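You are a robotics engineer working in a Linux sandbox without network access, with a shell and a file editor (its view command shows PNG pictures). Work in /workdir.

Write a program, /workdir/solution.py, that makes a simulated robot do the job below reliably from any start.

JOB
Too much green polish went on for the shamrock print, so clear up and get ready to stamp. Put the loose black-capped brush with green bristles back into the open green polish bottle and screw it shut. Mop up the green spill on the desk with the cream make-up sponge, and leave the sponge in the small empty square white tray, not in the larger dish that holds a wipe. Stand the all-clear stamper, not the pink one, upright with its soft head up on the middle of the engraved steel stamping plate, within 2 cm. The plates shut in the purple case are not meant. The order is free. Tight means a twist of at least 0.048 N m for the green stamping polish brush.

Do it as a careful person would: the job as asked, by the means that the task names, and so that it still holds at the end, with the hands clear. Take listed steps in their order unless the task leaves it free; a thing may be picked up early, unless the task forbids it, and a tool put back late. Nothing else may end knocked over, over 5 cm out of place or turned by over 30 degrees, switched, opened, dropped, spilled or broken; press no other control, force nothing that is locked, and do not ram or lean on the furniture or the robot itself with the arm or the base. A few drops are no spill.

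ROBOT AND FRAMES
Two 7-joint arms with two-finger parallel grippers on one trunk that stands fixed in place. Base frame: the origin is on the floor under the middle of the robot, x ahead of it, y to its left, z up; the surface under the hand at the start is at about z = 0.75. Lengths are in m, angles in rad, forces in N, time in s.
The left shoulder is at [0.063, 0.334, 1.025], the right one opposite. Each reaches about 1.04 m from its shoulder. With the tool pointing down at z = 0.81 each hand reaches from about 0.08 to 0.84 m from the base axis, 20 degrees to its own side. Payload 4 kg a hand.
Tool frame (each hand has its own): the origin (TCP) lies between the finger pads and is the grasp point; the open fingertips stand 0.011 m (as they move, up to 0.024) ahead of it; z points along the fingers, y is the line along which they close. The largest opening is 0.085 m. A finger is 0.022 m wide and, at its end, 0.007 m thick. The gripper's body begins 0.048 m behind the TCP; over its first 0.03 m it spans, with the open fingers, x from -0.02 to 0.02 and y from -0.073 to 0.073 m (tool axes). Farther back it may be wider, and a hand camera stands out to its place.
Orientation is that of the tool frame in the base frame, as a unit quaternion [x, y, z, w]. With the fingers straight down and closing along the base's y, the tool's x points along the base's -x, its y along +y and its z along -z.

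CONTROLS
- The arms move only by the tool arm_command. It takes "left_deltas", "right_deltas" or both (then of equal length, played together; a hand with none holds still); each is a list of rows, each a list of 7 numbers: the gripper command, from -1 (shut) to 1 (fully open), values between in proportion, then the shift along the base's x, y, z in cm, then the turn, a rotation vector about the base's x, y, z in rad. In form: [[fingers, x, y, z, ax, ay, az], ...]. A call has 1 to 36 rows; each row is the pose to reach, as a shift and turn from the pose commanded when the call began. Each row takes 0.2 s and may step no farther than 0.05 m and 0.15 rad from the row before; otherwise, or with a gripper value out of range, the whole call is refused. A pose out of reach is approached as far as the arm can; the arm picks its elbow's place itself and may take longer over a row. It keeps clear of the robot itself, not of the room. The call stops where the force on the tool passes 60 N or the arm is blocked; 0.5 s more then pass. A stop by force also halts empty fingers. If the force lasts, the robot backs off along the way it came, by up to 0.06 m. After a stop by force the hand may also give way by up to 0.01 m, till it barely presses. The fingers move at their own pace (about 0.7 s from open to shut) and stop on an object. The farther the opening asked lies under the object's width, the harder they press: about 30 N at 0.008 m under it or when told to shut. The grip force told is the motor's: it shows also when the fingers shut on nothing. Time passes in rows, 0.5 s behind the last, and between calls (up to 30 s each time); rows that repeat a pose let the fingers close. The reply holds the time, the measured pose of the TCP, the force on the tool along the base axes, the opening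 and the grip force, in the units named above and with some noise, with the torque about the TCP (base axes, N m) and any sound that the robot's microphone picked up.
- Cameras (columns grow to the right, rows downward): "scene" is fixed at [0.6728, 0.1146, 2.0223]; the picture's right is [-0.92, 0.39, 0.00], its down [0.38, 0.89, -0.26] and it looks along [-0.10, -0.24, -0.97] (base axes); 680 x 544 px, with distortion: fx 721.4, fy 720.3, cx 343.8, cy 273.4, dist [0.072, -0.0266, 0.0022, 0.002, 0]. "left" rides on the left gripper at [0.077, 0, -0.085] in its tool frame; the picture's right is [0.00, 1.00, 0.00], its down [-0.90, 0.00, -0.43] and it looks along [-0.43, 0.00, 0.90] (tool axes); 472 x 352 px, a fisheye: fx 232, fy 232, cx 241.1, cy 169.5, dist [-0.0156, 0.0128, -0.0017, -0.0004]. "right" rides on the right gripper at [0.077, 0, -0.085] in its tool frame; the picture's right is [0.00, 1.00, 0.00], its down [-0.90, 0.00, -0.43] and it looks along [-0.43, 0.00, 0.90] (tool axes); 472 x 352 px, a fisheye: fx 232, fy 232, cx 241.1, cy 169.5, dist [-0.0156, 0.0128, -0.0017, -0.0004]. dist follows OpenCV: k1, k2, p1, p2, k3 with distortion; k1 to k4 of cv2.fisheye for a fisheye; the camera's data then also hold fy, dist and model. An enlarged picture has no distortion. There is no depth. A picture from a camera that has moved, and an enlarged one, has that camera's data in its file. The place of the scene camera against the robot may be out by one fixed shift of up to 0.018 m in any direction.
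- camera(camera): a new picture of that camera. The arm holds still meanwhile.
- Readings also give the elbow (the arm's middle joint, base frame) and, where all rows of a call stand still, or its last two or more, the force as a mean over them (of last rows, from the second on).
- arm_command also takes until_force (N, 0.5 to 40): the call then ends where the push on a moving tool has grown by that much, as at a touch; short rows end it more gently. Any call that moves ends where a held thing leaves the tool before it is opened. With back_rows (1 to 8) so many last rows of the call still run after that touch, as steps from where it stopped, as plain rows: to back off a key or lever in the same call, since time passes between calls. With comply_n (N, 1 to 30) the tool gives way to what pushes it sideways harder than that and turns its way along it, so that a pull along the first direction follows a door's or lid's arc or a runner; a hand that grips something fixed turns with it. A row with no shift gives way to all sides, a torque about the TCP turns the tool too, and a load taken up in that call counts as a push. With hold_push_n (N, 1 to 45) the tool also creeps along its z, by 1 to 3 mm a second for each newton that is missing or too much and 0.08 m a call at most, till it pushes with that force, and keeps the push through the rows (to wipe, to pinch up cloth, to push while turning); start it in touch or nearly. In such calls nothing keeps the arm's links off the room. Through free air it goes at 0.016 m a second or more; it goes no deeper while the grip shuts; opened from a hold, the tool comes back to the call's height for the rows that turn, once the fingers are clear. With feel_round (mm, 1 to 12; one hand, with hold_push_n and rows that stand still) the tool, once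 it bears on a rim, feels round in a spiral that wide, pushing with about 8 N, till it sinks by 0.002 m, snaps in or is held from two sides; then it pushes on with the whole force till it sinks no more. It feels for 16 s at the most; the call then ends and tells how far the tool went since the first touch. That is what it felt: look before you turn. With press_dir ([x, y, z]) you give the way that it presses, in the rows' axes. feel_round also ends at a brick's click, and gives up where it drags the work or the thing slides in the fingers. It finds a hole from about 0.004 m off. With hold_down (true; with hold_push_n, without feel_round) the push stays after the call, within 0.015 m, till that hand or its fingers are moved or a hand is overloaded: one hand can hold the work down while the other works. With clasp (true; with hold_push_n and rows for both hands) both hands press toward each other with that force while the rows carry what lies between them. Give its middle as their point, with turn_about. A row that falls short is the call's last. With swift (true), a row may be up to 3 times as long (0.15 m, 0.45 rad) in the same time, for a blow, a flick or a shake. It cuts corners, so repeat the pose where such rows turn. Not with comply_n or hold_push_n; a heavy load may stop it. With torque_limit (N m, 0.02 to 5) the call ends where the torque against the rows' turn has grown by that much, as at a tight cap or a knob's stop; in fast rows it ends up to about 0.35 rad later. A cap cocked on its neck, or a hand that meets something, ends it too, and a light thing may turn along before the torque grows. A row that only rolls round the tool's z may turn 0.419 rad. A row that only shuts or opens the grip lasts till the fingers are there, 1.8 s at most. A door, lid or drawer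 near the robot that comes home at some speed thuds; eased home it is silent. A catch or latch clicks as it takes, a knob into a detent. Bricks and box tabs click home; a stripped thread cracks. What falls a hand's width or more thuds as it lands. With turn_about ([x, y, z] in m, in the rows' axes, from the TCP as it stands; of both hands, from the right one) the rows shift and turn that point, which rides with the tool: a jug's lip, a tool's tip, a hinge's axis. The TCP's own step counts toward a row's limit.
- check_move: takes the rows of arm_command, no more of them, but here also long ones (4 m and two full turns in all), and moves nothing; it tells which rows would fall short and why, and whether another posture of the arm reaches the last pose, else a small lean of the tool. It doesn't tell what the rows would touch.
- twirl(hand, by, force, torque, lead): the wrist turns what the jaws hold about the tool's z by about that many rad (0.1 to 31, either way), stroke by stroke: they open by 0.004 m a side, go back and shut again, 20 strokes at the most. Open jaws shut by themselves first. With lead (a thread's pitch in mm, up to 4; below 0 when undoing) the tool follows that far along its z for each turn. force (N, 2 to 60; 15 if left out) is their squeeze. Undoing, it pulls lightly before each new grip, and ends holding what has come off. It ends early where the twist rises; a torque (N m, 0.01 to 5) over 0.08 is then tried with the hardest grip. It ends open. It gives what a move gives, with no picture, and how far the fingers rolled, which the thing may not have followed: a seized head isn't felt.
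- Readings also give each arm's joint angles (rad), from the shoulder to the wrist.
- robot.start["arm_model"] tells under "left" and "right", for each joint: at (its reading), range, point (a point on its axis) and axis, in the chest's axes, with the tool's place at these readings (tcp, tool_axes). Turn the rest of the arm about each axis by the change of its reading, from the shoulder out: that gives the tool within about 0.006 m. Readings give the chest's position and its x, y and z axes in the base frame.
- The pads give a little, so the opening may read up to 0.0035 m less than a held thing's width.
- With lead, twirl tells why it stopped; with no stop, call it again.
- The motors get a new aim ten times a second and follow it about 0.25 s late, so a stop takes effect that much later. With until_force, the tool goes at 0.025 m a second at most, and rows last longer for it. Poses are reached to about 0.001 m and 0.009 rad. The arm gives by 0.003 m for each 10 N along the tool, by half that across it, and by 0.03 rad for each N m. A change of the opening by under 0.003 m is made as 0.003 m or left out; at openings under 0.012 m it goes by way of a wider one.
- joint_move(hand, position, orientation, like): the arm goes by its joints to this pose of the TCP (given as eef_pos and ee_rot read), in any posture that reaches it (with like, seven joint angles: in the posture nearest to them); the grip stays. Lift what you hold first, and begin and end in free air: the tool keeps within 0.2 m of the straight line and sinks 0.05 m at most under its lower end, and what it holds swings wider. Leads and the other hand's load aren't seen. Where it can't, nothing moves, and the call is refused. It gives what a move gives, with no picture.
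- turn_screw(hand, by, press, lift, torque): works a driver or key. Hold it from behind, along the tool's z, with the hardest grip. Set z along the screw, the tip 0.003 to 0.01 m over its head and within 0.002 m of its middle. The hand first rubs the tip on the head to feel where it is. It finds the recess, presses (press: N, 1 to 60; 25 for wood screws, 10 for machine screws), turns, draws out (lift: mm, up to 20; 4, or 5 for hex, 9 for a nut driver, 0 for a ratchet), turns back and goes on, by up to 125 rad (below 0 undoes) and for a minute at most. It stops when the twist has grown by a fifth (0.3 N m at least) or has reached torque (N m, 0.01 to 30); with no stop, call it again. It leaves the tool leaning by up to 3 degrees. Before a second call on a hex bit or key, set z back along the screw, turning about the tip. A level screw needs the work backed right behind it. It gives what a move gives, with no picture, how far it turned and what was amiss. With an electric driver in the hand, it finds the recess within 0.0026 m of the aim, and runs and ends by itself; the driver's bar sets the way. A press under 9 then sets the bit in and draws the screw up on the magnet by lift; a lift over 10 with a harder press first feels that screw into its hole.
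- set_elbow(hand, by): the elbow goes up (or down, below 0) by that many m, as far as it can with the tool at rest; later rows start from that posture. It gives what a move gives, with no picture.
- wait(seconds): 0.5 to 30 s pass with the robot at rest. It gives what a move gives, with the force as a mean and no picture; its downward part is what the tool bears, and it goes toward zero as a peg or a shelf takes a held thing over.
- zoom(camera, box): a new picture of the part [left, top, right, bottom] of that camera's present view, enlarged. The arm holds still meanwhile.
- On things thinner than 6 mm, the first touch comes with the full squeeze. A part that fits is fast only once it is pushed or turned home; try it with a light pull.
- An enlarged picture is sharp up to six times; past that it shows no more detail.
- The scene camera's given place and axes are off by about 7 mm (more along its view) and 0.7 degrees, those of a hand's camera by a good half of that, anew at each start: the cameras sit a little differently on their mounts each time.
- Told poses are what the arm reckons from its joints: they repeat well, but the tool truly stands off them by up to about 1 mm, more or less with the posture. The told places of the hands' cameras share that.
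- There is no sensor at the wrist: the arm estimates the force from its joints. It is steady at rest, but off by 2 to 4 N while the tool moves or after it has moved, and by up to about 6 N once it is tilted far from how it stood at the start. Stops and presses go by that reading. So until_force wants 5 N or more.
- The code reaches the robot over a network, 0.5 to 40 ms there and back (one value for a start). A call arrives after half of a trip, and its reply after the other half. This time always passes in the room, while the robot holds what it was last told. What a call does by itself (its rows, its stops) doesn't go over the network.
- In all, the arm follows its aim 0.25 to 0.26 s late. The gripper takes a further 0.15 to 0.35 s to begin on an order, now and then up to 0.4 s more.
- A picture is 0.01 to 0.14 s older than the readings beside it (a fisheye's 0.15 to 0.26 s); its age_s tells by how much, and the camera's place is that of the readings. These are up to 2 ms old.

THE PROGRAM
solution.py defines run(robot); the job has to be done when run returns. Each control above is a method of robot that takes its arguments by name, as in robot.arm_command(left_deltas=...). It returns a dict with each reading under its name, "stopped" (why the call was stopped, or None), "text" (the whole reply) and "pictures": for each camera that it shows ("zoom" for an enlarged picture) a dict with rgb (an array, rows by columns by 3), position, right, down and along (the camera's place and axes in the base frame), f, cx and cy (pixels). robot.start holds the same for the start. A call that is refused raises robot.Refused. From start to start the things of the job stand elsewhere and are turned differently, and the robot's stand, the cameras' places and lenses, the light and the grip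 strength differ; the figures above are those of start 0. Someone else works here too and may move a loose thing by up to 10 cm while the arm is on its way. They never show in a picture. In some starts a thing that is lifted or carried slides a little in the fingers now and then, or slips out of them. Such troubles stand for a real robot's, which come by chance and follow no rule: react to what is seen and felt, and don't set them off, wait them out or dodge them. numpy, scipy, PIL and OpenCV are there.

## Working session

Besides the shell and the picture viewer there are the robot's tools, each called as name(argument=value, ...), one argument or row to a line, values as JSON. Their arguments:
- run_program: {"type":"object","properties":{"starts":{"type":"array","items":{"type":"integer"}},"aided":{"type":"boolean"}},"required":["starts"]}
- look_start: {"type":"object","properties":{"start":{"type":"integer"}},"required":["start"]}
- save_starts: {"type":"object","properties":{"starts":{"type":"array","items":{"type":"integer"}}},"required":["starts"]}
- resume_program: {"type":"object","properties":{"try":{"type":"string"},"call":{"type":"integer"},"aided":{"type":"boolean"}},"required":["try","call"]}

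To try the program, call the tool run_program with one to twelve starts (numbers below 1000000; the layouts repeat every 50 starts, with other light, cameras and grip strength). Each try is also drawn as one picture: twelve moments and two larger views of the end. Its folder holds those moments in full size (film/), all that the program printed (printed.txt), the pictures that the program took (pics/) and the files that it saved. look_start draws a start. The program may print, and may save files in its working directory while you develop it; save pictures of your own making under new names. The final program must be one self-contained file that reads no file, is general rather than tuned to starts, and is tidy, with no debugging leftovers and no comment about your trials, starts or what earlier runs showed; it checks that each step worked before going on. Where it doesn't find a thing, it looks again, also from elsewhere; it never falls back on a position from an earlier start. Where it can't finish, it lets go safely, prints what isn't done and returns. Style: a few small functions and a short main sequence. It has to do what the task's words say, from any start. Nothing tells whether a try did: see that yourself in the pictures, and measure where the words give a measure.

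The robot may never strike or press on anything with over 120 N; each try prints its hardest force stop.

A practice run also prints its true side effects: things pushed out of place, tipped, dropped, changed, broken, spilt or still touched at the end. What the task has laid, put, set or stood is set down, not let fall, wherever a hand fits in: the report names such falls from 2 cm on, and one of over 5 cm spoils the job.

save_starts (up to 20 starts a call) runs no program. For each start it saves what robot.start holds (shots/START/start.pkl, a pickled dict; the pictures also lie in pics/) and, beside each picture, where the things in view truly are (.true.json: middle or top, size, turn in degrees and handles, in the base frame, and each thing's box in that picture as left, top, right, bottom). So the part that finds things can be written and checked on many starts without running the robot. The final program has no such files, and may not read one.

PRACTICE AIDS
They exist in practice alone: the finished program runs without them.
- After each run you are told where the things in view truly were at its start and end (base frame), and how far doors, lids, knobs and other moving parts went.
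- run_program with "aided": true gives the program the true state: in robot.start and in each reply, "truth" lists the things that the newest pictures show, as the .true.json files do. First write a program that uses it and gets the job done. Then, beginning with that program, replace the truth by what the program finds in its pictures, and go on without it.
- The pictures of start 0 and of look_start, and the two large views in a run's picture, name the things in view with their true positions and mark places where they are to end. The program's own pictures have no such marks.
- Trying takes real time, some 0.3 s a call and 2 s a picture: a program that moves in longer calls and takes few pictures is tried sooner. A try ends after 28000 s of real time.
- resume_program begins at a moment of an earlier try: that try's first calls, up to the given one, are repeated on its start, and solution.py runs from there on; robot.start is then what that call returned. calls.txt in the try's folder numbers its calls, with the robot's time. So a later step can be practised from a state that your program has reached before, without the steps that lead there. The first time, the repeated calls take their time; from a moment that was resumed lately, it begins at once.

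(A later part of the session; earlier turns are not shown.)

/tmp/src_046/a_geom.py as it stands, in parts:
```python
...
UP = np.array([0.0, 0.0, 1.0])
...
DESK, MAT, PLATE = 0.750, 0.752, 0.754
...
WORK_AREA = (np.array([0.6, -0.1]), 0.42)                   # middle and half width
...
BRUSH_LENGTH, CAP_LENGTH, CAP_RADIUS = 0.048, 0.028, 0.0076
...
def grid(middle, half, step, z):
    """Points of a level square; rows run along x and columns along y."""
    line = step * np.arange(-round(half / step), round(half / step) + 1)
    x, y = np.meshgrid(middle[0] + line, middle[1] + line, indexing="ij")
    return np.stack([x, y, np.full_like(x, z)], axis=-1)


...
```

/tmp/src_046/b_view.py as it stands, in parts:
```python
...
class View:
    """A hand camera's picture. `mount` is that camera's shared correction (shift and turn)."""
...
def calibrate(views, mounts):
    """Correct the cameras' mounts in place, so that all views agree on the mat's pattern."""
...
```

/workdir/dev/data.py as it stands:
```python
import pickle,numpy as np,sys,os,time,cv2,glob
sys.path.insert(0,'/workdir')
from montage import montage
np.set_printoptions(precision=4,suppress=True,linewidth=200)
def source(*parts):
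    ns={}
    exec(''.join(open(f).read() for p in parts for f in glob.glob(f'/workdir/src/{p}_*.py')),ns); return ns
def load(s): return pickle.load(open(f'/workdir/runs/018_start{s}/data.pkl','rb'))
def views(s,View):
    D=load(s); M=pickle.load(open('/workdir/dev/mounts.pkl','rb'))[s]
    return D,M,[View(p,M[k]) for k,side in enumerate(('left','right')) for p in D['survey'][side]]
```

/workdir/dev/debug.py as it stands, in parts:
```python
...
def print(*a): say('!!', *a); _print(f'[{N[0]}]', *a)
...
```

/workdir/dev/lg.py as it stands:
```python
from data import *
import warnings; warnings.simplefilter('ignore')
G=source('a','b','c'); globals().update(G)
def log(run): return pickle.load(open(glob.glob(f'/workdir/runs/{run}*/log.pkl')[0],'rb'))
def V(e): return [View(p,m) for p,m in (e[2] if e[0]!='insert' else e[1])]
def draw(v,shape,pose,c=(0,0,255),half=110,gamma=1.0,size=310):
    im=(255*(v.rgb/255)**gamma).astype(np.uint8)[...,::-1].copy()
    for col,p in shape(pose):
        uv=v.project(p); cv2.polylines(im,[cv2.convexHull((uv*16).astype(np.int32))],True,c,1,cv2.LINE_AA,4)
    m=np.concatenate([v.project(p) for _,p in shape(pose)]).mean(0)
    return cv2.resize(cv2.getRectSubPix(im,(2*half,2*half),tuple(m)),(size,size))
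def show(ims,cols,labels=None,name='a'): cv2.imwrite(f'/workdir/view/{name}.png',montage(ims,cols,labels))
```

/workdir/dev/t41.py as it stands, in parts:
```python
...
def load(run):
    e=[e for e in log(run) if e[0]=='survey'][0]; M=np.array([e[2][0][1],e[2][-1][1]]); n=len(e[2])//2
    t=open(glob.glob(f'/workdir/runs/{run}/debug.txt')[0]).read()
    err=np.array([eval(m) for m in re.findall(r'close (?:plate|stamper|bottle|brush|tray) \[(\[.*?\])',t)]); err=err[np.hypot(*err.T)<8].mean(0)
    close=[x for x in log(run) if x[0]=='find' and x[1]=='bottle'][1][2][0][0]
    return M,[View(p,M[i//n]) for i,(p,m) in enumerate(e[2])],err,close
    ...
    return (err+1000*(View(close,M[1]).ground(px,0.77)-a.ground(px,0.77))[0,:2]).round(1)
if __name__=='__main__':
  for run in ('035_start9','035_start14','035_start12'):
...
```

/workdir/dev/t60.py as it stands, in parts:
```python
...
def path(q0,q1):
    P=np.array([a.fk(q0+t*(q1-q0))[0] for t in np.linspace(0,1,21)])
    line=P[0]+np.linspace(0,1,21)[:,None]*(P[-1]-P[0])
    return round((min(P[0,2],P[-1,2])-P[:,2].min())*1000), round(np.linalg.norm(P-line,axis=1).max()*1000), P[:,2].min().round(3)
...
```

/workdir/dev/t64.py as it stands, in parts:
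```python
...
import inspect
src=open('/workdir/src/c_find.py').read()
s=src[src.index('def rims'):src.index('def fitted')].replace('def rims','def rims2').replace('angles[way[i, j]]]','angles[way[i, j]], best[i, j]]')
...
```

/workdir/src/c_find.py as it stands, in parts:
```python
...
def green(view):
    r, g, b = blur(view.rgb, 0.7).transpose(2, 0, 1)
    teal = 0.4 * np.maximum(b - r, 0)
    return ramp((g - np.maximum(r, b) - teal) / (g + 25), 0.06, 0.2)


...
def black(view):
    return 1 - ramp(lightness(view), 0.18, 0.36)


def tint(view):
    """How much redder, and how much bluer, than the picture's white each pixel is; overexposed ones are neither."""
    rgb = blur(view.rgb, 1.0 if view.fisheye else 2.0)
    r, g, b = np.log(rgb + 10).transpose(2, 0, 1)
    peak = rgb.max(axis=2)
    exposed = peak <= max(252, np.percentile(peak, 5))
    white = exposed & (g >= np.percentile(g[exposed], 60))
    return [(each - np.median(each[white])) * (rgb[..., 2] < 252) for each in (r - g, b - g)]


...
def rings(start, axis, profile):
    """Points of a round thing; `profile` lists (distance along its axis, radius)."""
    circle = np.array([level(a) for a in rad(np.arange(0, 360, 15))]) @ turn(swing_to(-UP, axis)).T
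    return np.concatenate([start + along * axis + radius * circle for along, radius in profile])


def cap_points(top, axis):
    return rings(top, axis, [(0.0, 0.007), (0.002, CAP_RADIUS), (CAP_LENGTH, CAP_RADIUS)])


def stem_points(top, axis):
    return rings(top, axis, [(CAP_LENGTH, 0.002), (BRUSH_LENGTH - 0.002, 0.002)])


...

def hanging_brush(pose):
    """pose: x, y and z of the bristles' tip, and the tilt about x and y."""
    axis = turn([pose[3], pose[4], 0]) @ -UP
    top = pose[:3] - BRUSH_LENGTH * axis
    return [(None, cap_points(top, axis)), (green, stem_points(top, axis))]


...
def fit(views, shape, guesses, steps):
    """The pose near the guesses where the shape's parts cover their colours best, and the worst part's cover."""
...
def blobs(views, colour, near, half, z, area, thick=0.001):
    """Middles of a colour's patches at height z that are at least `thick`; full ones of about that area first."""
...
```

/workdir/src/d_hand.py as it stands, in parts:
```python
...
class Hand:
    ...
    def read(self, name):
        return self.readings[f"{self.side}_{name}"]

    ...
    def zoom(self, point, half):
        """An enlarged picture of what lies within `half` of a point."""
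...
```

View /workdir/view/a.png

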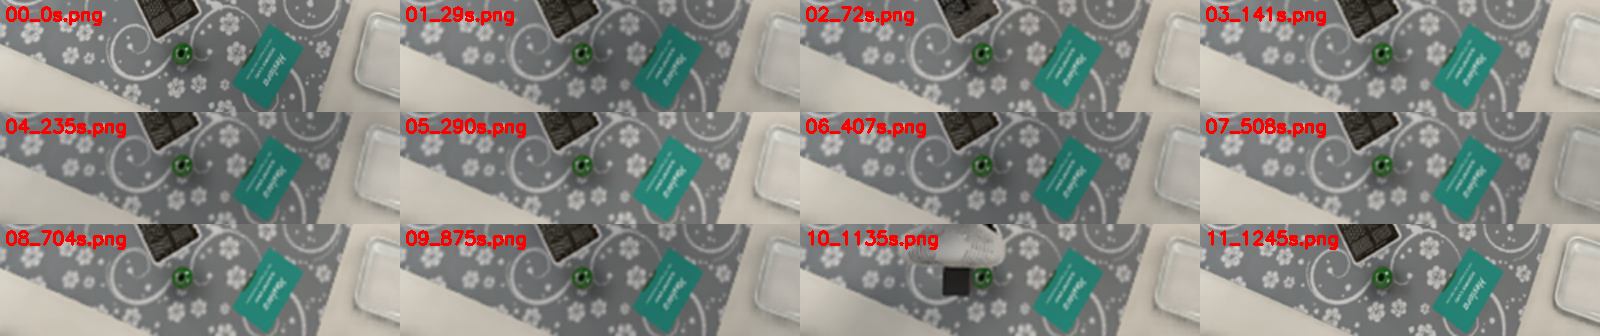

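```bash
cd /workdir; python - <<'E'
import cv2,glob,numpy as np
fs=sorted(glob.glob('runs/051_start40/pics/*zoom.png'))
calls=[l.split() for l in open('runs/051_start40/calls.txt')]
z=[c for c in calls if c[-1]=='zoom']
print(len(fs),len(z))
ims=[]
for f,c in zip(fs,z):
    if 185<=int(c[0])<=222:
        im=cv2.resize(cv2.imread(f),(400,400))
        cv2.putText(im,c[0]+' '+f.split('/')[-1],(5,20),0,0.6,(0,0,255),2)
        ims.append(im)
ims=ims[:12]
while len(ims)%4: ims.append(ims[0]*0)
cv2.imwrite('view/a.png',np.vstack([np.hstack(ims[i:i+4]) for i in range(0,len(ims),4)]))
E
```

```text
108 108
```

View /workdir/view/a.png

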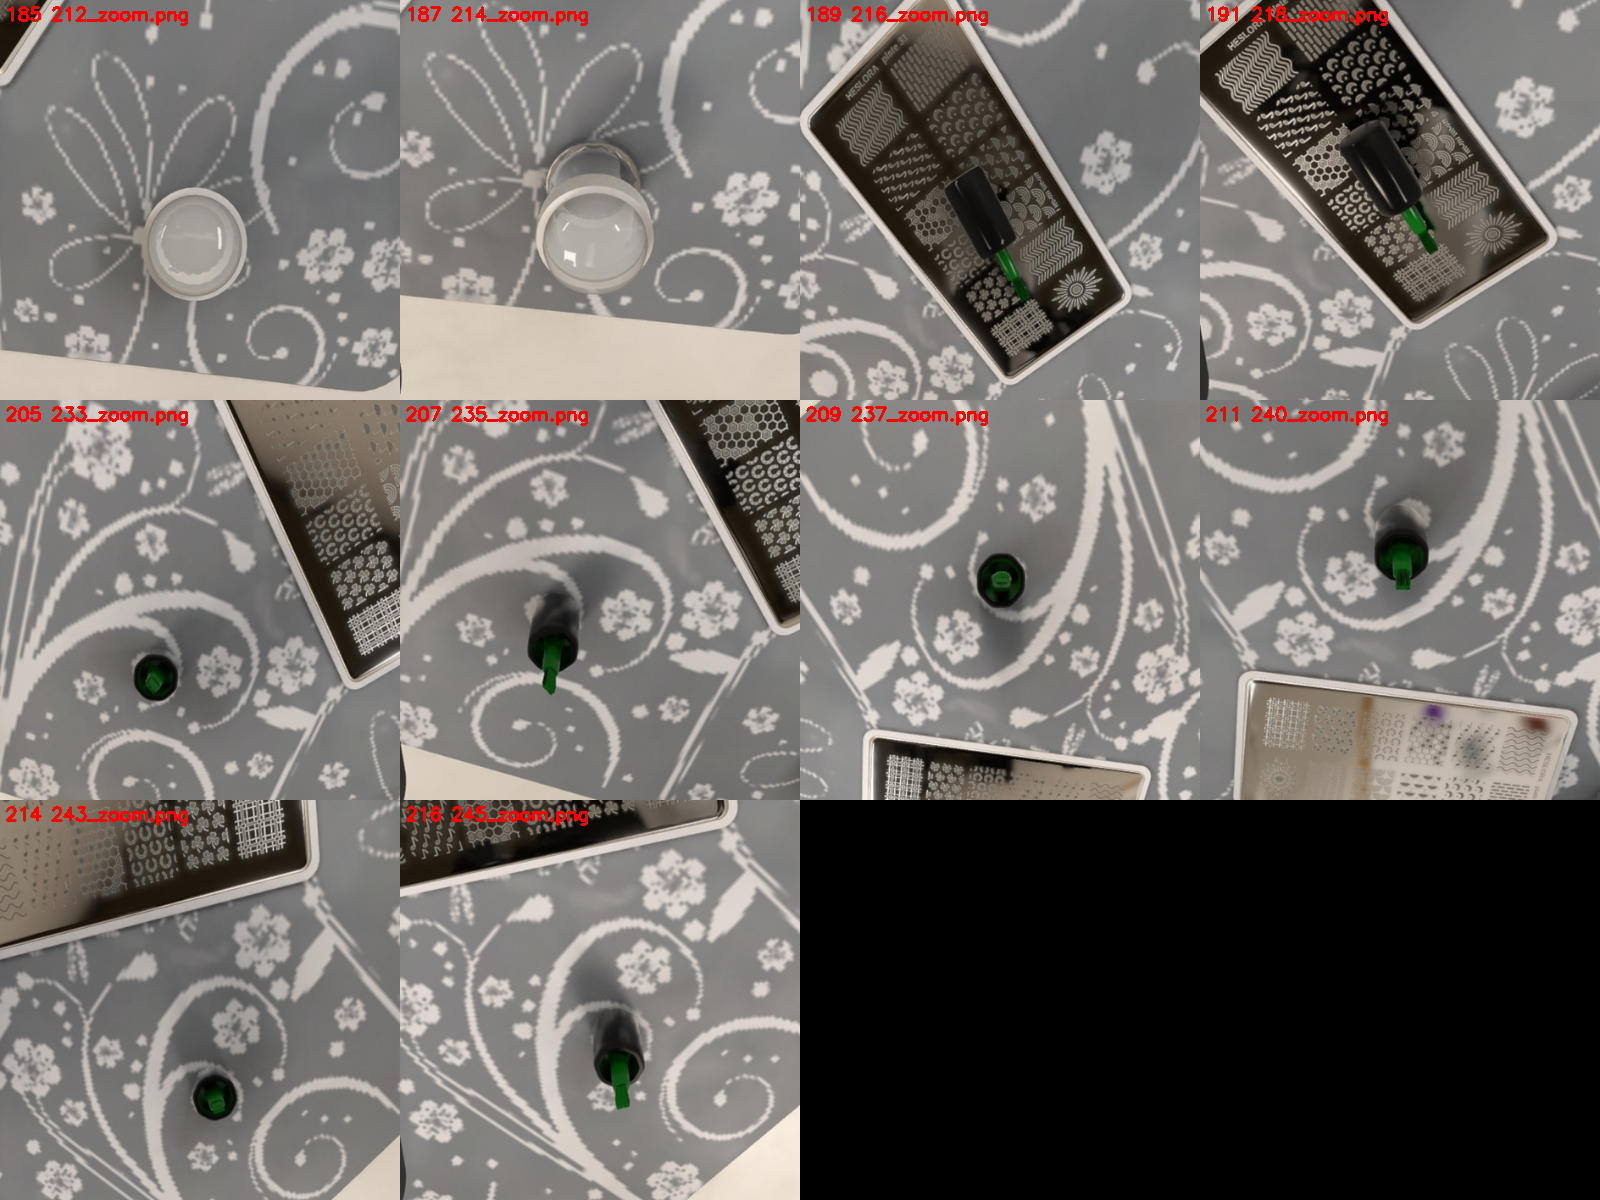

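```bash
cd /workdir; cp solution.py /tmp/solution_051.py; cp -r src /tmp/src_051; cat exp.sh; cat build.sh; cat dev/debug.py; cat src/d_hand.py; cat src/a_geom.py
```

```text
#!/bin/sh
cd /workdir; cat src/?_*.py dev/debug.py dev/resume.py - > solution.py; python -m py_compile solution.py
#!/bin/sh
cd /workdir
cat src/?_*.py > solution.py
[ "$1" = dev ] && cat dev/debug.py >> solution.py
python -m py_compile solution.py && wc -l solution.py


# ================= development only
import pickle, time, traceback, copy
np.set_printoptions(precision=4, suppress=True, linewidth=200)
LOG = []; TRUTH = {}; N = [0]; LINES = []; DESKS = []; KEY = []
NAMES = {'stamping polish bottle': 'bottle', 'green stamping polish brush': 'brush', 'nail stamper': 'stamper',
         'bead tray': 'tray', 'make-up sponge': 'sponge', 'spring stamping plate': 'plate'}
_print = print
def say(*a): LINES.append(f'[{N[0]}] ' + ' '.join(map(str, a)))
def print(*a): say('!!', *a); _print(f'[{N[0]}]', *a)
def note(reply):
    for t in reply.get('truth') or []:
        n = NAMES.get(t['name']); c = t.get('centre')
        if not n: continue
        if n == 'bottle' and c[0] > 0.86 and 0.773 < c[2] < 0.777 and (n not in TRUTH or np.linalg.norm(np.subtract(TRUTH[n]['centre'], c)) > 0.03): continue
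        if n == 'stamper' and t['foot_top_z'][0] < 0.7505 and t['tilt'] < 5 and (n not in TRUTH or np.linalg.norm(np.subtract(TRUTH[n]['centre'], c)) > 0.02) and t['yaw'] == -90: continue
        if n in TRUTH and np.linalg.norm(np.subtract(TRUTH[n]['centre'], c)) > 0.008 and n != DESKS[0].held and not (n == 'brush' and DESKS[0].held == 'bottle'):
            say(f'** TRUTH {n} moved', TRUTH[n]['centre'], '->', c, 'tilt', t.get('tilt'))
        TRUTH[n] = t
class Spy:
    def __init__(s, r): s.r = r; s.start = r.start; s.Refused = r.Refused
    def __getattr__(s, name):
        def f(**kw):
            reply = getattr(s.r, name)(**kw); N[0] += 1; note(reply)
            if reply.get('stopped') and ('until_force' not in kw or 'grown' not in reply['stopped']) and 'until_force' not in kw or 'heard' in reply['text']:
                say('**', name, reply.get('stopped'), [l for l in reply['text'].split('\n') if 'heard' in l], reply.get('right_eef_pos'))
            if name == 'joint_move' and kw['hand'] == 'right': say('joint_move', np.round(reply['right_joint angles'], 1), reply['right_eef_pos'], reply['clock'])
            if 'right_elbow' in reply and name != 'zoom':
                q = np.array(reply['right_joint angles'])
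                if reply['right_elbow'][2] < 1.03 or q[1] < 0.05 or np.abs(q).max() > 2.95: say('** posture', np.round(q, 1), reply['right_elbow'])
            if 'hold_push_n' in kw: say('stroke end', reply['right_eef_pos'], reply['right_wrist_force'], reply['right_grip_force'])
            return reply
        return f
def _wrap():
    g = globals()
    def finder(name, f):
        def h(views, near, half):
            t = time.process_time(); out = f(views, near, half)
            LOG.append(('survey' if views[0].fisheye else 'find', name, [(v.picture, v.mount.copy()) for v in views], np.array(near), half, copy.deepcopy(out), dict(TRUTH), N[0]))
            T = TRUTH.get(name)
            e = [np.round((o[:2] - T['centre'][:2]) * 1000, 1).tolist() if T else o[:2].round(3).tolist() for o in out[:3]]
            extra = (round(float(out[0][2]) * 1000, 1), TRUTH['brush'].get('foot_top_z'), (TRUTH['brush']['yaw'] - T['yaw']) % 360) if out and name == 'bottle' and T and 'brush' in TRUTH and out[0][2] else ''
            say('survey' if views[0].fisheye else 'close', name, e, extra, f'{time.process_time() - t:.1f}s')
            return out
        return h
    for k in list(FINDERS): FINDERS[k] = finder(k, FINDERS[k])
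    see = see_brush_and_bottle; fit0 = fit; last = []
    def fit1(views, *a):
        r = fit0(views, *a); last.append((views, r)); del last[:-2]; return r
    def see1(desk, *a):
        try: m, tip, axis = see(desk, *a)
        finally: LOG.append(('insert', [(v.picture, v.mount.copy()) for v in last[-1][0]], [l[1] for l in last], desk.right.pos, desk.right.rot, dict(TRUTH), N[0]))
        h = desk.right
        say('see off', np.round((h.pos + h.rot @ tip - m) * 1000, 1), 'axis', h.rot @ axis, 'mouth', m, 'cover', [round(float(l[1][1]), 2) for l in last], TRUTH.get('bottle', {}).get('centre'), TRUTH.get('brush', {}).get('centre'), TRUTH.get('brush', {}).get('tilt'))
        return m, tip, axis
    g['fit'] = fit1; g['see_brush_and_bottle'] = see1
    marks, feel = spill_marks, feel_cap
    def marks1(*a):
        m = marks(*a); say('marks mm2', len(m) / 4); return m
    def feel1(*a):
        m = feel(*a); say('felt', round(m * 1000, 2)); return m
    g['spill_marks'], g['feel_cap'] = marks1, feel1
    take, lower, init, cal, zoom = Desk.take, Hand.lower, Desk.__init__, calibrate, Hand.zoom
    def take1(s, name, pos, rot, *a):
        try: take(s, name, pos, rot, *a)
        finally:
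            h, sw = heading_and_swing(rot)
            say('take', name, pos, f'heading {np.degrees(h):.0f} lean {np.degrees(np.linalg.norm(sw)):.0f}', s.right.read('opening'), s.right.read('grip_force'), np.round(s.right.read('joint angles'), 1))
    def lower1(s, pos, *a, **k):
        r = lower(s, pos, *a, **k)
        if r > 0.003 and DESKS[0].right.gap > 0 or DESKS[0].held not in (None, 'sponge'): say(f'lower short by {r * 1000:.1f}', np.round((s.pos - pos)[:2] * 1000, 1), s.read('wrist_force'), np.round(s.read('joint angles'), 1))
        return r
    def zoom1(s, *a):
        v = zoom(s, *a)
        if DESKS[0].held == 'sponge': LOG.append(('mop', 'sponge', [(v.picture, v.mount.copy())], a[0], a[1], None, dict(TRUTH), N[0]))
        return v
    def init1(s, r): init(s, r); DESKS.append(s)
    def cal1(v, m):
        t = time.process_time(); cal(v, m); say('mounts', np.round(m * 1000, 1).tolist(), f'{time.process_time() - t:.1f}s')
    Desk.take, Hand.lower, Desk.__init__, g['calibrate'], Hand.zoom = take1, lower1, init1, cal1, zoom1
_wrap()
_run = run
def run(robot):
    try: _run(Spy(robot))
    except Exception: print(traceback.format_exc())
    finally:
        open('debug.txt', 'w').write('\n'.join(LINES) + '\n')
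        pickle.dump(LOG, open('log.pkl', 'wb'))
# ---------------------------------------------------------------- hands

class Hand:
    OPEN, FINGERTIPS = 0.085, 0.024          # the widest gap, and the shut fingers' tips ahead of the TCP
    WRIST, REACH = 0.3095, (0.245, 0.72)     # the wrist behind the TCP, and its span from the shoulder

    def __init__(self, robot, side, readings, mount):
        self.robot, self.side, self.readings, self.mount = robot, side, readings, mount
        self.outward = 1 if side == "left" else -1
        self.shoulder = np.array([0.063, 0.334 * self.outward, 1.025])
        self.gap = self.OPEN
        self.slipped = False                 # whether the thing taken last has left the fingers
        self.lens = robot.start["pictures"][side]
        self.lens_place = (self.lens["position"] - self.pos) @ self.rot
        self.lens_axes = {name: self.lens[name] @ self.rot for name in ("right", "down", "along")}

    def read(self, name):
        return self.readings[f"{self.side}_{name}"]

    @property
    def pos(self):
        return np.array(self.read("eef_pos"))

    @property
    def rot(self):
        return Rotation.from_quat(self.read("ee_rot")).as_matrix()

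    def call(self, name, **arguments):
        """Use a control; gives why it was stopped, if it was."""
        try:
            reply = getattr(self.robot, name)(**arguments)
        except self.robot.Refused as refusal:
            raise Trouble(f"the robot refused: {refusal}")
        self.readings.update(reply)
        if "left the tool" in (reply["stopped"] or ""):
            self.slipped = True
            raise Trouble("the held thing slipped out of the fingers")
        return reply["stopped"]

    def play(self, steps, **options):
        """Play (shift, turn) rows from the present pose, with the present gap."""
        fingers = float(np.clip(2 * self.gap / self.OPEN - 1, -1, 1))
        rows = [[fingers, *map(float, 100 * np.asarray(shift)), *map(float, spin)] for shift, spin in steps]
        return self.call("arm_command", **{f"{self.side}_deltas": rows}, **options)

    def reaches(self, pos, rot):
        return self.REACH[0] < np.linalg.norm(pos - self.WRIST * rot[:, 2] - self.shoulder) < self.REACH[1]

    def between(self, start, end, step):
        """Poses from start to end, turning the way round that keeps the last joint within its range."""
        (heading0, swing0), (heading1, swing1) = heading_and_swing(start[1]), heading_and_swing(end[1])
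        spin = wrap(heading1 + 0.5 * self.outward) - wrap(heading0 + 0.5 * self.outward)
        count = max(np.linalg.norm(end[0] - start[0]) / step, (abs(spin) + np.linalg.norm(swing1 - swing0)) / 0.13)
        return [(start[0] + t * (end[0] - start[0]), turn(swing0 + t * (swing1 - swing0)) @ tool(heading0 + t * spin))
                for t in np.linspace(0, 1, int(count) + 2)[1:]]

    def go(self, pos, rot, step, **options):
        poses = self.between((self.pos, self.rot), (pos, rot), step) + [(pos, rot)]
        for at in range(0, len(poses), 22):
            stopped = self.play([(p - self.pos, Rotation.from_matrix(r @ self.rot.T).as_rotvec())
                                 for p, r in poses[at:at + 22]], **options)
            if stopped:
                return stopped

    def move(self, pos, rot=None, step=0.04):
        """Go to a pose through free air."""
        rot = self.rot if rot is None else rot
        for _ in range(3):
            stopped = self.go(pos, rot, step)
            if stopped:
                raise Trouble(stopped)
            if np.linalg.norm(self.pos - pos) < 0.003 and Rotation.from_matrix(self.rot @ rot.T).magnitude() < 0.03:
                return
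        raise Trouble(f"the {self.side} hand can't reach {np.round(pos, 2)}")

    def rise(self, z, step=0.02):
        if self.pos[2] < z - 0.003:
            self.move(at_height(self.pos, z), step=step)

    def lower(self, pos, force=7):
        """Go gently down to pos; gives how far above it something stopped the hand."""
        rot = self.rot
        for _ in range(2):
            if not self.go(pos, rot, 0.005, until_force=force) or self.pos[2] < pos[2] + 0.001:
                break
        return self.pos[2] - pos[2]

    def grip(self, gap):
        self.gap = gap
        self.play([STILL] * 2)
        return self.read("opening")

    def holds(self):
        return not self.slipped and self.read("opening") > 0.005 and self.read("grip_force") > 0.8

    def park(self):
        self.rise(HOVER)
        self.move(np.array([0.45, 0.47 * self.outward, 1.02]), tool(-0.3 * self.outward))

    def unfold(self):
        """Bring the empty hand into the posture with the elbow up and the wrist unwound, if there is a way."""
        self.rise(SWING)
        with suppress(Trouble):
            self.call("joint_move", hand=self.side, position=[0.42, 0.27 * self.outward, 1.02],
                      orientation=Rotation.from_matrix(tool(-0.3 * self.outward)).as_quat().tolist(),
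                      like=[0, 0.5, -0.3, 1.5, 0, 0.8, 0.2 * self.outward])

    def picture(self):
        return View(self.robot.camera(camera=self.side)["pictures"][self.side], self.mount)

    def zoom(self, point, half):
        """An enlarged picture of what lies within `half` of a point."""
        place = self.pos + self.rot @ self.lens_place
        axes = {name: self.rot @ axis for name, axis in self.lens_axes.items()}
        middle = View({**self.lens, **axes, "position": place}, self.mount).project(point)
        size = min(self.lens["f"] * half / np.linalg.norm(point - place), 170)
        u, v = np.clip(middle, size, np.array(self.lens["rgb"].shape[1::-1]) - size)
        box = [int(u - size), int(v - size), int(u + size), int(v + size)]
        return View(self.robot.zoom(camera=self.side, box=box)["pictures"]["zoom"], self.mount)


def hand_balls(pos, rot, gap):
    """Middles and radii of balls that cover the hand."""
    balls = [(0, 0, -0.08, 0.04), (0, 0, -0.14, 0.04), (0, 0, -0.22, 0.05), (-0.04, 0, -0.095, 0.028),
             (0.078, 0, -0.1, 0.03), (0.06, 0, -0.15, 0.045)]
    for side in (1, -1):
        balls += [(0, side * (gap / 2 + 0.003), 0.014, 0.013), (0, side * (gap / 2 + 0.006), -0.005, 0.014),
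                  (0, side * (gap / 2 + 0.013), -0.025, 0.018), (0, side * 0.048, -0.06, 0.025)]
    balls = np.array(balls)
    return pos + balls[:, :3] @ rot.T, balls[:, 3]


"""Mop up the green spill, close the green polish and stand the clear stamper on the plate.

The right hand does the work; the left one lends its camera.
"""
from contextlib import suppress
from itertools import combinations, product

import cv2
import numpy as np
from scipy.optimize import least_squares, minimize
from scipy.spatial.transform import Rotation

UP = np.array([0.0, 0.0, 1.0])
STILL = (np.zeros(3), np.zeros(3))                          # a row with no shift and no turn
rad = np.radians

# Heights and sizes, in m.
DESK, MAT, PLATE = 0.750, 0.752, 0.754
HOVER, HIGH = 0.85, 0.94                                    # a hand passes over all on the mat, and on the desk
SWING = 0.91                                                # a move by the joints clears the mat's things
WORK_AREA = (np.array([0.6, -0.1]), 0.42)                   # middle and half width
MAT_AREA = (np.array([0.72, -0.1]), 0.3)
BRUSH_LENGTH, CAP_LENGTH, CAP_RADIUS = 0.048, 0.028, 0.0076
MOUTH, CAP_LOOSE, CAP_SHUT = 0.034, 0.056, 0.052            # above the bottle's foot
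SPONGE_SIZE = np.array([0.042, 0.029, 0.022])
PLATE_SIZE = np.array([0.122, 0.062])                       # along the middle of its rim
BULK = {"bottle": (0.014, 0.810), "stamper": (0.017, 0.803), "brush": (0.026, 0.770),
        "sponge": (0.026, 0.776), "tray": (0.042, 0.762)}   # radius and top


class Trouble(Exception):
    """A step did not work as it should."""


# ---------------------------------------------------------------- geometry

def level(angle):
    return np.array([np.cos(angle), np.sin(angle), 0.0])


def bearing(vector):
    return np.arctan2(vector[1], vector[0])


def wrap(angle):
    return (angle + np.pi) % (2 * np.pi) - np.pi


def turn(rotvec):
    return Rotation.from_rotvec(rotvec).as_matrix()


def at_height(point, z):
    return np.array([point[0], point[1], z])


def apart(a, b):
    """Level distance between points."""
    return np.linalg.norm(np.asarray(a)[..., :2] - np.asarray(b)[..., :2], axis=-1)


def grid(middle, half, step, z):
    """Points of a level square; rows run along x and columns along y."""
    line = step * np.arange(-round(half / step), round(half / step) + 1)
    x, y = np.meshgrid(middle[0] + line, middle[1] + line, indexing="ij")
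    return np.stack([x, y, np.full_like(x, z)], axis=-1)


def outside(points, pose, size, corner=0.0):
    """How far points lie outside a rounded rectangle at pose (x, y, angle); below 0 inside."""
    over = np.abs((points - at_height(pose, 0)) @ turn(pose[2] * UP))[..., :2] - np.asarray(size) / 2 + corner
    return np.linalg.norm(np.maximum(over, 0), axis=-1) + np.minimum(over.max(axis=-1), 0) - corner


def swing_to(start, end):
    """Rotation vector of the shortest turn from one unit vector to another."""
    axis = np.cross(start, end)
    return axis * np.arctan2(np.linalg.norm(axis), start @ end) / max(np.linalg.norm(axis), 1e-9)


def tool(heading, lean=0.0):
    """Tool axes with the camera's side toward `heading` and the fingers leaning that way from straight down."""
    z = np.sin(lean) * level(heading) - np.cos(lean) * UP
    x = np.cos(lean) * level(heading) + np.sin(lean) * UP
    return np.stack([x, np.cross(z, x), z], axis=1)


def heading_and_swing(rot):
    swing = swing_to(-UP, rot[:, 2])
    return bearing(turn(-swing) @ rot[:, 0]), swing


def first(options, trouble):
    for option in options:
        return option
    raise Trouble(trouble)
```

```bash
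cd /workdir; cat dev/resume.py; cat > solution.py <<'E'
import numpy as np
def run(robot):
    s=robot.start
    print({k:s[k] for k in s if k.startswith('right_') or k in('clock','stopped')})
    for t in s.get('truth') or []:
        if 'brush' in t['name']: print('start',t)
    r=robot.zoom(camera='right',box=[170,170,310,310])
    for t in r.get('truth') or []:
        if 'brush' in t['name']: print(t)
    r=robot.zoom(camera='scene',box=[230,220,560,480])
    for t in r.get('truth') or []:
        if 'brush' in t['name']: print(t)
E
```

```text
# ================= resume harness
def resumed(robot, run, upto, held=None, gap=0.085):
    """A Desk as it stood in an earlier try, from that try's log."""
    import glob
    old = [e for e in pickle.load(open(glob.glob(f'/workdir/runs/{run}/log.pkl')[0], 'rb')) if e[-1] <= upto]
    start = dict(robot.start); start['pictures'] = {s: robot.camera(camera=s)['pictures'][s] for s in ('left', 'right')}
    spy = Spy(robot); spy.start = start
    desk = Desk(spy); N[0] = upto + 2
    shots = [e for e in old if e[0] == 'survey'][-1][2]
    desk.mounts[0], desk.mounts[1] = shots[0][1], shots[-1][1]
    desk.views = [View(p, desk.mounts[int(i >= len(shots) / 2)]) for i, (p, m) in enumerate(shots)]
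    for e in old:
        if e[0] == 'find' and e[5]: desk.known[e[1]] = e[5][0].copy()
    TRUTH.update(old[-1][-2])
    desk.held, desk.right.gap = held, gap
    return desk
def run(robot):
    try: experiment(robot)
    except Exception: print(traceback.format_exc())
    finally:
        open('debug.txt', 'w').write('\n'.join(LINES) + '\n')
        pickle.dump(LOG, open('log.pkl', 'wb'))
def both(): return [(TRUTH[n]['centre'], TRUTH[n].get('tilt')) for n in ('bottle', 'brush')]
```

resume_program(
  try="051_start40",
  call=198,
  aided=true,
)

```text
start 40: the program ran to its end; ended at 371 s after 2 calls; force stops 0; side effects: polish green/cap is still touched; picture: runs/052_start40/film.png
truly, at the start (base frame, m): stamping polish bottle middle [0.731, -0.1, 0.768], turned -100.0 degrees; make-up sponge middle [0.41, 0.09, 0.761]; bead tray middle [0.4, -0.198, 0.755], turned -155.0 degrees; nail stamper middle [0.566, -0.267, 0.777], turned 177.0 degrees; spring stamping plate middle [0.668, -0.167, 0.753], turned -128.0 degrees; wipe dish middle [0.64, 0.135, 0.754], turned -86.0 degrees; lint-free wipe middle [0.645, 0.132, 0.755], its own corners [[0.609, 0.161, 0.755], [0.619, 0.102, 0.755], [0.68, 0.104, 0.755], [0.67, 0.163, 0.755]], 100% lying open; remover pump lid middle [0.757, 0.14, 0.849], turned to 0.1 degrees (shut 0.0, open 150.0); small hand towel middle [0.613, 0.288, 0.753], its own corners [[0.513, 0.391, 0.753], [0.507, 0.194, 0.753], [0.706, 0.188, 0.753], [0.712, 0.385, 0.753]], 100% lying open; scraper card middle [0.705, -0.002, 0.752], turned -12.0 degrees; green stamping polish brush middle [0.661, -0.175, 0.762], turned 116.0 degrees; flowered table mat middle [0.655, -0.15, 0.751], turned -90.0 degrees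; remover pump bottle middle [0.761, 0.14, 0.8], turned -90.0 degrees; small glass cup middle [0.72, -0.425, 0.765], turned -90.0 degrees; emery board middle [0.588, -0.56, 0.752], turned 0.0 degrees; thirty second key middle [0.585, -0.635, 0.829], slid to -0.0 (shut 0.0, open 0.002)
truly, at the end (base frame, m): stamping polish bottle middle [0.731, -0.1, 0.768], turned -100.0 degrees; make-up sponge middle [0.402, -0.199, 0.765]; bead tray middle [0.4, -0.198, 0.755], turned -155.0 degrees; nail stamper middle [0.566, -0.267, 0.777], turned 177.0 degrees; spring stamping plate middle [0.668, -0.167, 0.753], turned -128.0 degrees; green stamping polish brush middle [0.586, -0.122, 0.777], turned 150.0 degrees; flowered table mat middle [0.655, -0.15, 0.751], turned -90.0 degrees; scraper card middle [0.705, -0.002, 0.752], turned -12.0 degrees; lint-free wipe middle [0.645, 0.132, 0.755], its own corners [[0.609, 0.161, 0.755], [0.619, 0.102, 0.755], [0.68, 0.104, 0.755], [0.67, 0.163, 0.755]], 100% lying open; wipe dish middle [0.64, 0.135, 0.754], turned -86.0 degrees; gold stamping polish brush middle [0.89, -0.122, 0.786], turned -84.0 degrees; stamping polish bottle middle [0.89, -0.122, 0.775], turned -84.0 degrees; red stamping polish brush middle [0.89, -0.178, 0.786], turned -75.0 degrees; black stamping polish brush middle [0.89, -0.066, 0.786], turned -93.0 degrees; stamping polish bottle middle [0.89, -0.066, 0.775], turned -93.0 degrees; plate case lid middle [0.65, 0.47, 0.782], turned to -0.0 degrees (shut 0.0, open 110.0)
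truly, parts that move: remover pump lid turns from 0 (shut) to 150 (open) degrees: 0.1 at the start, 0.1 to 0.1 on the way, 0.1 at the end; thirty second key slides from 0 (shut) to 2 (open) mm: -0 at the start, -0 to -0 on the way, -0 at the end; plate case lid turns from 0 (shut) to 110 (open) degrees: -0 at the start, -0 to -0 on the way, -0 at the end; sixty second key slides from 0 (shut) to 2 (open) mm: -0 at the start, -0 to -0 on the way, -0 at the end
{'stopped': None, 'clock': 370.9, 'right_eef_pos': [0.5936, -0.1259, 0.7895], 'right_ee_rot': [0.966, -0.26, 0.001, 0.001], 'right_wrist_force': [2.3, -0.5, 0.5], 'right_moment': [0.34, 0.33, -0.09], 'right_opening': 0.0151, 'right_grip_force': 39.6, 'right_joint angles': [0.22, 0.902, -0.274, 1.349, 0.272, 0.927, -1.084], 'right_elbow': [0.383, -0.2641, 1.287]}
start {'name': 'green stamping polish brush', 'centre': [0.586, -0.122, 0.777], 'size': [0.015, 0.015, 0.048], 'yaw': 150.0, 'tilt': 180, 'foot_top_z': [0.753, 0.801]}
start {'name': 'gold stamping polish brush', 'centre': [0.89, -0.122, 0.786], 'size': [0.015, 0.015, 0.048], 'yaw': -84.0, 'tilt': 0, 'foot_top_z': [0.762, 0.81]}
start {'name': 'red stamping polish brush', 'centre': [0.89, -0.178, 0.786], 'size': [0.015, 0.015, 0.048], 'yaw': -75.0, 'tilt': 0, 'foot_top_z': [0.762, 0.81]}
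start {'name': 'black stamping polish brush', 'centre': [0.89, -0.066, 0.786], 'size': [0.015, 0.015, 0.048], 'yaw': -93.0, 'tilt': 0, 'foot_top_z': [0.762, 0.81]}
{'name': 'green stamping polish brush', 'centre': [0.586, -0.122, 0.777], 'size': [0.015, 0.015, 0.048], 'yaw': 150.0, 'tilt': 180, 'foot_top_z': [0.753, 0.801]}
{'name': 'gold stamping polish brush', 'centre': [0.89, -0.122, 0.786], 'size': [0.015, 0.015, 0.048], 'yaw': -84.0, 'tilt': 0, 'foot_top_z': [0.762, 0.81]}
{'name': 'red stamping polish brush', 'centre': [0.89, -0.178, 0.786], 'size': [0.015, 0.015, 0.048], 'yaw': -75.0, 'tilt': 0, 'foot_top_z': [0.762, 0.81]}
{'name': 'black stamping polish brush', 'centre': [0.89, -0.066, 0.786], 'size': [0.015, 0.015, 0.048], 'yaw': -93.0, 'tilt': 0, 'foot_top_z': [0.762, 0.81]}
{'name': 'green stamping polish brush', 'centre': [0.586, -0.122, 0.777], 'size': [0.015, 0.015, 0.048], 'yaw': 150.0, 'tilt': 180, 'foot_top_z': [0.753, 0.801]}
{'name': 'gold stamping polish brush', 'centre': [0.89, -0.122, 0.786], 'size': [0.015, 0.015, 0.048], 'yaw': -84.0, 'tilt': 0, 'foot_top_z': [0.762, 0.81]}
{'name': 'red stamping polish brush', 'centre': [0.89, -0.178, 0.786], 'size': [0.015, 0.015, 0.048], 'yaw': -75.0, 'tilt': 0, 'foot_top_z': [0.762, 0.81]}
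{'name': 'black stamping polish brush', 'centre': [0.89, -0.066, 0.786], 'size': [0.015, 0.015, 0.048], 'yaw': -93.0, 'tilt': 0, 'foot_top_z': [0.762, 0.81]}
```

```bash
cd /workdir; cat > solution.py <<'E'
import numpy as np
def run(robot):
    s=robot.start
    print({k:s[k] for k in s if k in('clock','stopped','right_eef_pos','right_ee_rot','right_opening','right_grip_force','right_wrist_force')})
    r=robot.zoom(camera='right',box=[170,170,310,310])
    for t in r.get('truth') or []:
        if 'green stamping polish brush' in t['name']: print(t)
E
```

```text
(no output)
```

resume_program(
  try="051_start40",
  call=197,
  aided=true,
)

```text
start 40: the program ran to its end; ended at 367 s after 1 calls; force stops 0; side effects: polish green/cap is still touched; picture: runs/053_start40/film.png
truly, at the start (base frame, m): stamping polish bottle middle [0.731, -0.1, 0.768], turned -100.0 degrees; make-up sponge middle [0.41, 0.09, 0.761]; bead tray middle [0.4, -0.198, 0.755], turned -155.0 degrees; nail stamper middle [0.566, -0.267, 0.777], turned 177.0 degrees; spring stamping plate middle [0.668, -0.167, 0.753], turned -128.0 degrees; wipe dish middle [0.64, 0.135, 0.754], turned -86.0 degrees; lint-free wipe middle [0.645, 0.132, 0.755], its own corners [[0.609, 0.161, 0.755], [0.619, 0.102, 0.755], [0.68, 0.104, 0.755], [0.67, 0.163, 0.755]], 100% lying open; remover pump lid middle [0.757, 0.14, 0.849], turned to 0.1 degrees (shut 0.0, open 150.0); small hand towel middle [0.613, 0.288, 0.753], its own corners [[0.513, 0.391, 0.753], [0.507, 0.194, 0.753], [0.706, 0.188, 0.753], [0.712, 0.385, 0.753]], 100% lying open; scraper card middle [0.705, -0.002, 0.752], turned -12.0 degrees; green stamping polish brush middle [0.661, -0.175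, 0.762], turned 116.0 degrees; flowered table mat middle [0.655, -0.15, 0.751], turned -90.0 degrees; remover pump bottle middle [0.761, 0.14, 0.8], turned -90.0 degrees; small glass cup middle [0.72, -0.425, 0.765], turned -90.0 degrees; emery board middle [0.588, -0.56, 0.752], turned 0.0 degrees; thirty second key middle [0.585, -0.635, 0.829], slid to -0.0 (shut 0.0, open 0.002)
truly, at the end (base frame, m): stamping polish bottle middle [0.731, -0.1, 0.768], turned -100.0 degrees; make-up sponge middle [0.402, -0.199, 0.765]; bead tray middle [0.4, -0.198, 0.755], turned -155.0 degrees; nail stamper middle [0.566, -0.267, 0.777], turned 177.0 degrees; spring stamping plate middle [0.668, -0.167, 0.753], turned -128.0 degrees; green stamping polish brush middle [0.662, -0.176, 0.772], turned -43.0 degrees; flowered table mat middle [0.655, -0.15, 0.751], turned -90.0 degrees; scraper card middle [0.705, -0.002, 0.752], turned -12.0 degrees; red stamping polish brush middle [0.89, -0.178, 0.786], turned -75.0 degrees; gold stamping polish brush middle [0.89, -0.122, 0.786], turned -84.0 degrees; stamping polish bottle middle [0.89, -0.122, 0.775], turned -84.0 degrees; black stamping polish brush middle [0.89, -0.066, 0.786], turned -93.0 degrees; stamping polish bottle middle [0.89, -0.066, 0.775], turned -93.0 degrees; small glass cup middle [0.72, -0.425, 0.765], turned -90.0 degrees; white stamping polish brush middle [0.89, -0.01, 0.786], turned -102.0 degrees; stamping polish bottle middle [0.89, -0.01, 0.775], turned -102.0 degrees
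truly, parts that move: remover pump lid turns from 0 (shut) to 150 (open) degrees: 0.1 at the start, 0.1 to 0.1 on the way, 0.1 at the end; thirty second key slides from 0 (shut) to 2 (open) mm: -0 at the start, -0 to -0 on the way, -0 at the end; plate case lid turns from 0 (shut) to 110 (open) degrees: -0 at the start, -0 to -0 on the way, -0 at the end; sixty second key slides from 0 (shut) to 2 (open) mm: -0 at the start, -0 to -0 on the way, -0 at the end
{'stopped': None, 'clock': 367.2, 'right_eef_pos': [0.6694, -0.1688, 0.7899], 'right_ee_rot': [-0.38, 0.925, 0.001, 0.0], 'right_wrist_force': [1.8, 0.3, 0.0], 'right_opening': 0.0151, 'right_grip_force': 39.6}
{'name': 'green stamping polish brush', 'centre': [0.662, -0.176, 0.772], 'size': [0.015, 0.015, 0.048], 'yaw': -43.0, 'tilt': 90, 'foot_top_z': [0.764, 0.78]}
```

```bash
cd /workdir; ls -la --time-style=full-iso runs | tail -5; ls runs/052_start40/pics runs/053_start40/pics
```

```text
drwxr-xr-x   4 agent agent 4096 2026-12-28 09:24:19.309133528 +0000 051_start47
drwxr-xr-x   4 agent agent 4096 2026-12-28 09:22:33.049129866 +0000 051_start48
drwxr-xr-x   4 agent agent 4096 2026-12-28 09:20:12.529125023 +0000 051_start49
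drwxr-xr-x   4 agent agent 4096 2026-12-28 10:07:11.937222192 +0000 052_start40
drwxr-xr-x   4 agent agent 4096 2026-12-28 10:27:52.413264944 +0000 053_start40
runs/052_start40/pics:
228_zoom.json
228_zoom.png
229_zoom.json
229_zoom.png

runs/053_start40/pics:
227_zoom.json
227_zoom.png
```

```bash
cd /workdir; cp /tmp/solution_051.py solution.py; python - <<'E'
import re
p='src/c_find.py'; s=open(p).read()
s=s.replace('''def hanging_brush(pose):''','''def standing_brush(pose):
    """pose: x, y and z of its cap's top, on which it stands."""
    return [(green, stem_points(pose, UP)), (None, rings(pose, UP, [(CAP_LENGTH, 0.006)])),
            (plain_black, cap_points(pose, UP))]


def hanging_brush(pose):''')
s=s.replace('''def tint(view):''','''def plain_black(view):
    return black(view) * (1 - green(view))


def tint(view):''')
open(p,'w').write(s)
E
cat > dev/t_stand.py <<'E'
from lg import *
import json,sys,time
def pic(f):
    d=json.load(open(f.replace('.png','.json'))); d={k:(np.array(v) if isinstance(v,list) else v) for k,v in d.items()}
    d['rgb']=cv2.imread(f)[...,::-1].copy(); return d
R='/workdir/runs/051_start40/pics/'
fish=[f for f in sorted(glob.glob(R+'*_left.png')+glob.glob(R+'*_right.png')) if not f.split('/')[-1].startswith('000')]
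mounts=np.zeros((2,6))
def VV(f): return View(pic(f),mounts[0 if 'left' in f else 1])
surveys=[[VV(f) for f in fish[i:i+22]] for i in range(0,len(fish),22)]
import os
if os.path.exists('/tmp/m40.npy'): mounts[:]=np.load('/tmp/m40.npy')
else: calibrate(surveys[0],mounts); np.save('/tmp/m40.npy',mounts)
zs=[f for f in sorted(glob.glob(R+'*_zoom.png'))]
if __name__=='__main__':
    print(len(surveys),mounts.round(4))
    for sv in (surveys[0],surveys[1],surveys[-1]):
        for z,a in((0.009,8e-5),(0.03,8e-5),(0.033,5e-5)):
            print(z,a,[b[:2].round(3).tolist() for b in blobs(sv,green,*WORK_AREA,MAT+z,a)])
    i0=[i for i,f in enumerate(zs) if '233_' in f][0]
    ims=[]
    for i in range(i0,i0+6,2):
        vs=[VV(f) for f in zs[i:i+2]]
        b=blobs(vs,green,np.array([0.59,-0.125]),0.075,MAT+0.03,8e-5); print(zs[i][-12:],np.round(b,4))
        for x in b:
            p,c=fit(vs,standing_brush,list(grid(x,0.006,0.003,MAT).reshape(-1,3)),[0.002]*3); print('  ',p.round(4),c)
            ims+=[draw(v,standing_brush,p) for v in vs]
    show(ims,4)
E
cd dev; time python t_stand.py
```

```text
9 [[-0.0004 -0.0027  0.0029 -0.0034 -0.0033  0.004 ]
 [-0.0027 -0.0003 -0.0071 -0.0111 -0.0019  0.004 ]]
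0.009 8e-05 [[0.653, -0.185]]
0.03 8e-05 []
0.033 5e-05 [[0.436, -0.059], [0.426, -0.037], [0.425, -0.059]]
0.009 8e-05 []
0.03 8e-05 [[0.587, -0.122]]
0.033 5e-05 [[0.587, -0.122]]
0.009 8e-05 []
0.03 8e-05 [[0.587, -0.122]]
0.033 5e-05 [[0.587, -0.122]]
233_zoom.png [[ 0.5851 -0.1232  0.782 ]]
   [ 0.5864 -0.1227  0.7503] 0.49622777
237_zoom.png [[ 0.5881 -0.1213  0.782 ]]
   [ 0.5883 -0.1216  0.7484] 0.50856906
243_zoom.png [[ 0.5855 -0.1212  0.782 ]]
   [ 0.5853 -0.1214  0.7478] 0.4964066
real	1m0.152s
user	0m51.425s
sys	0m9.617s
```

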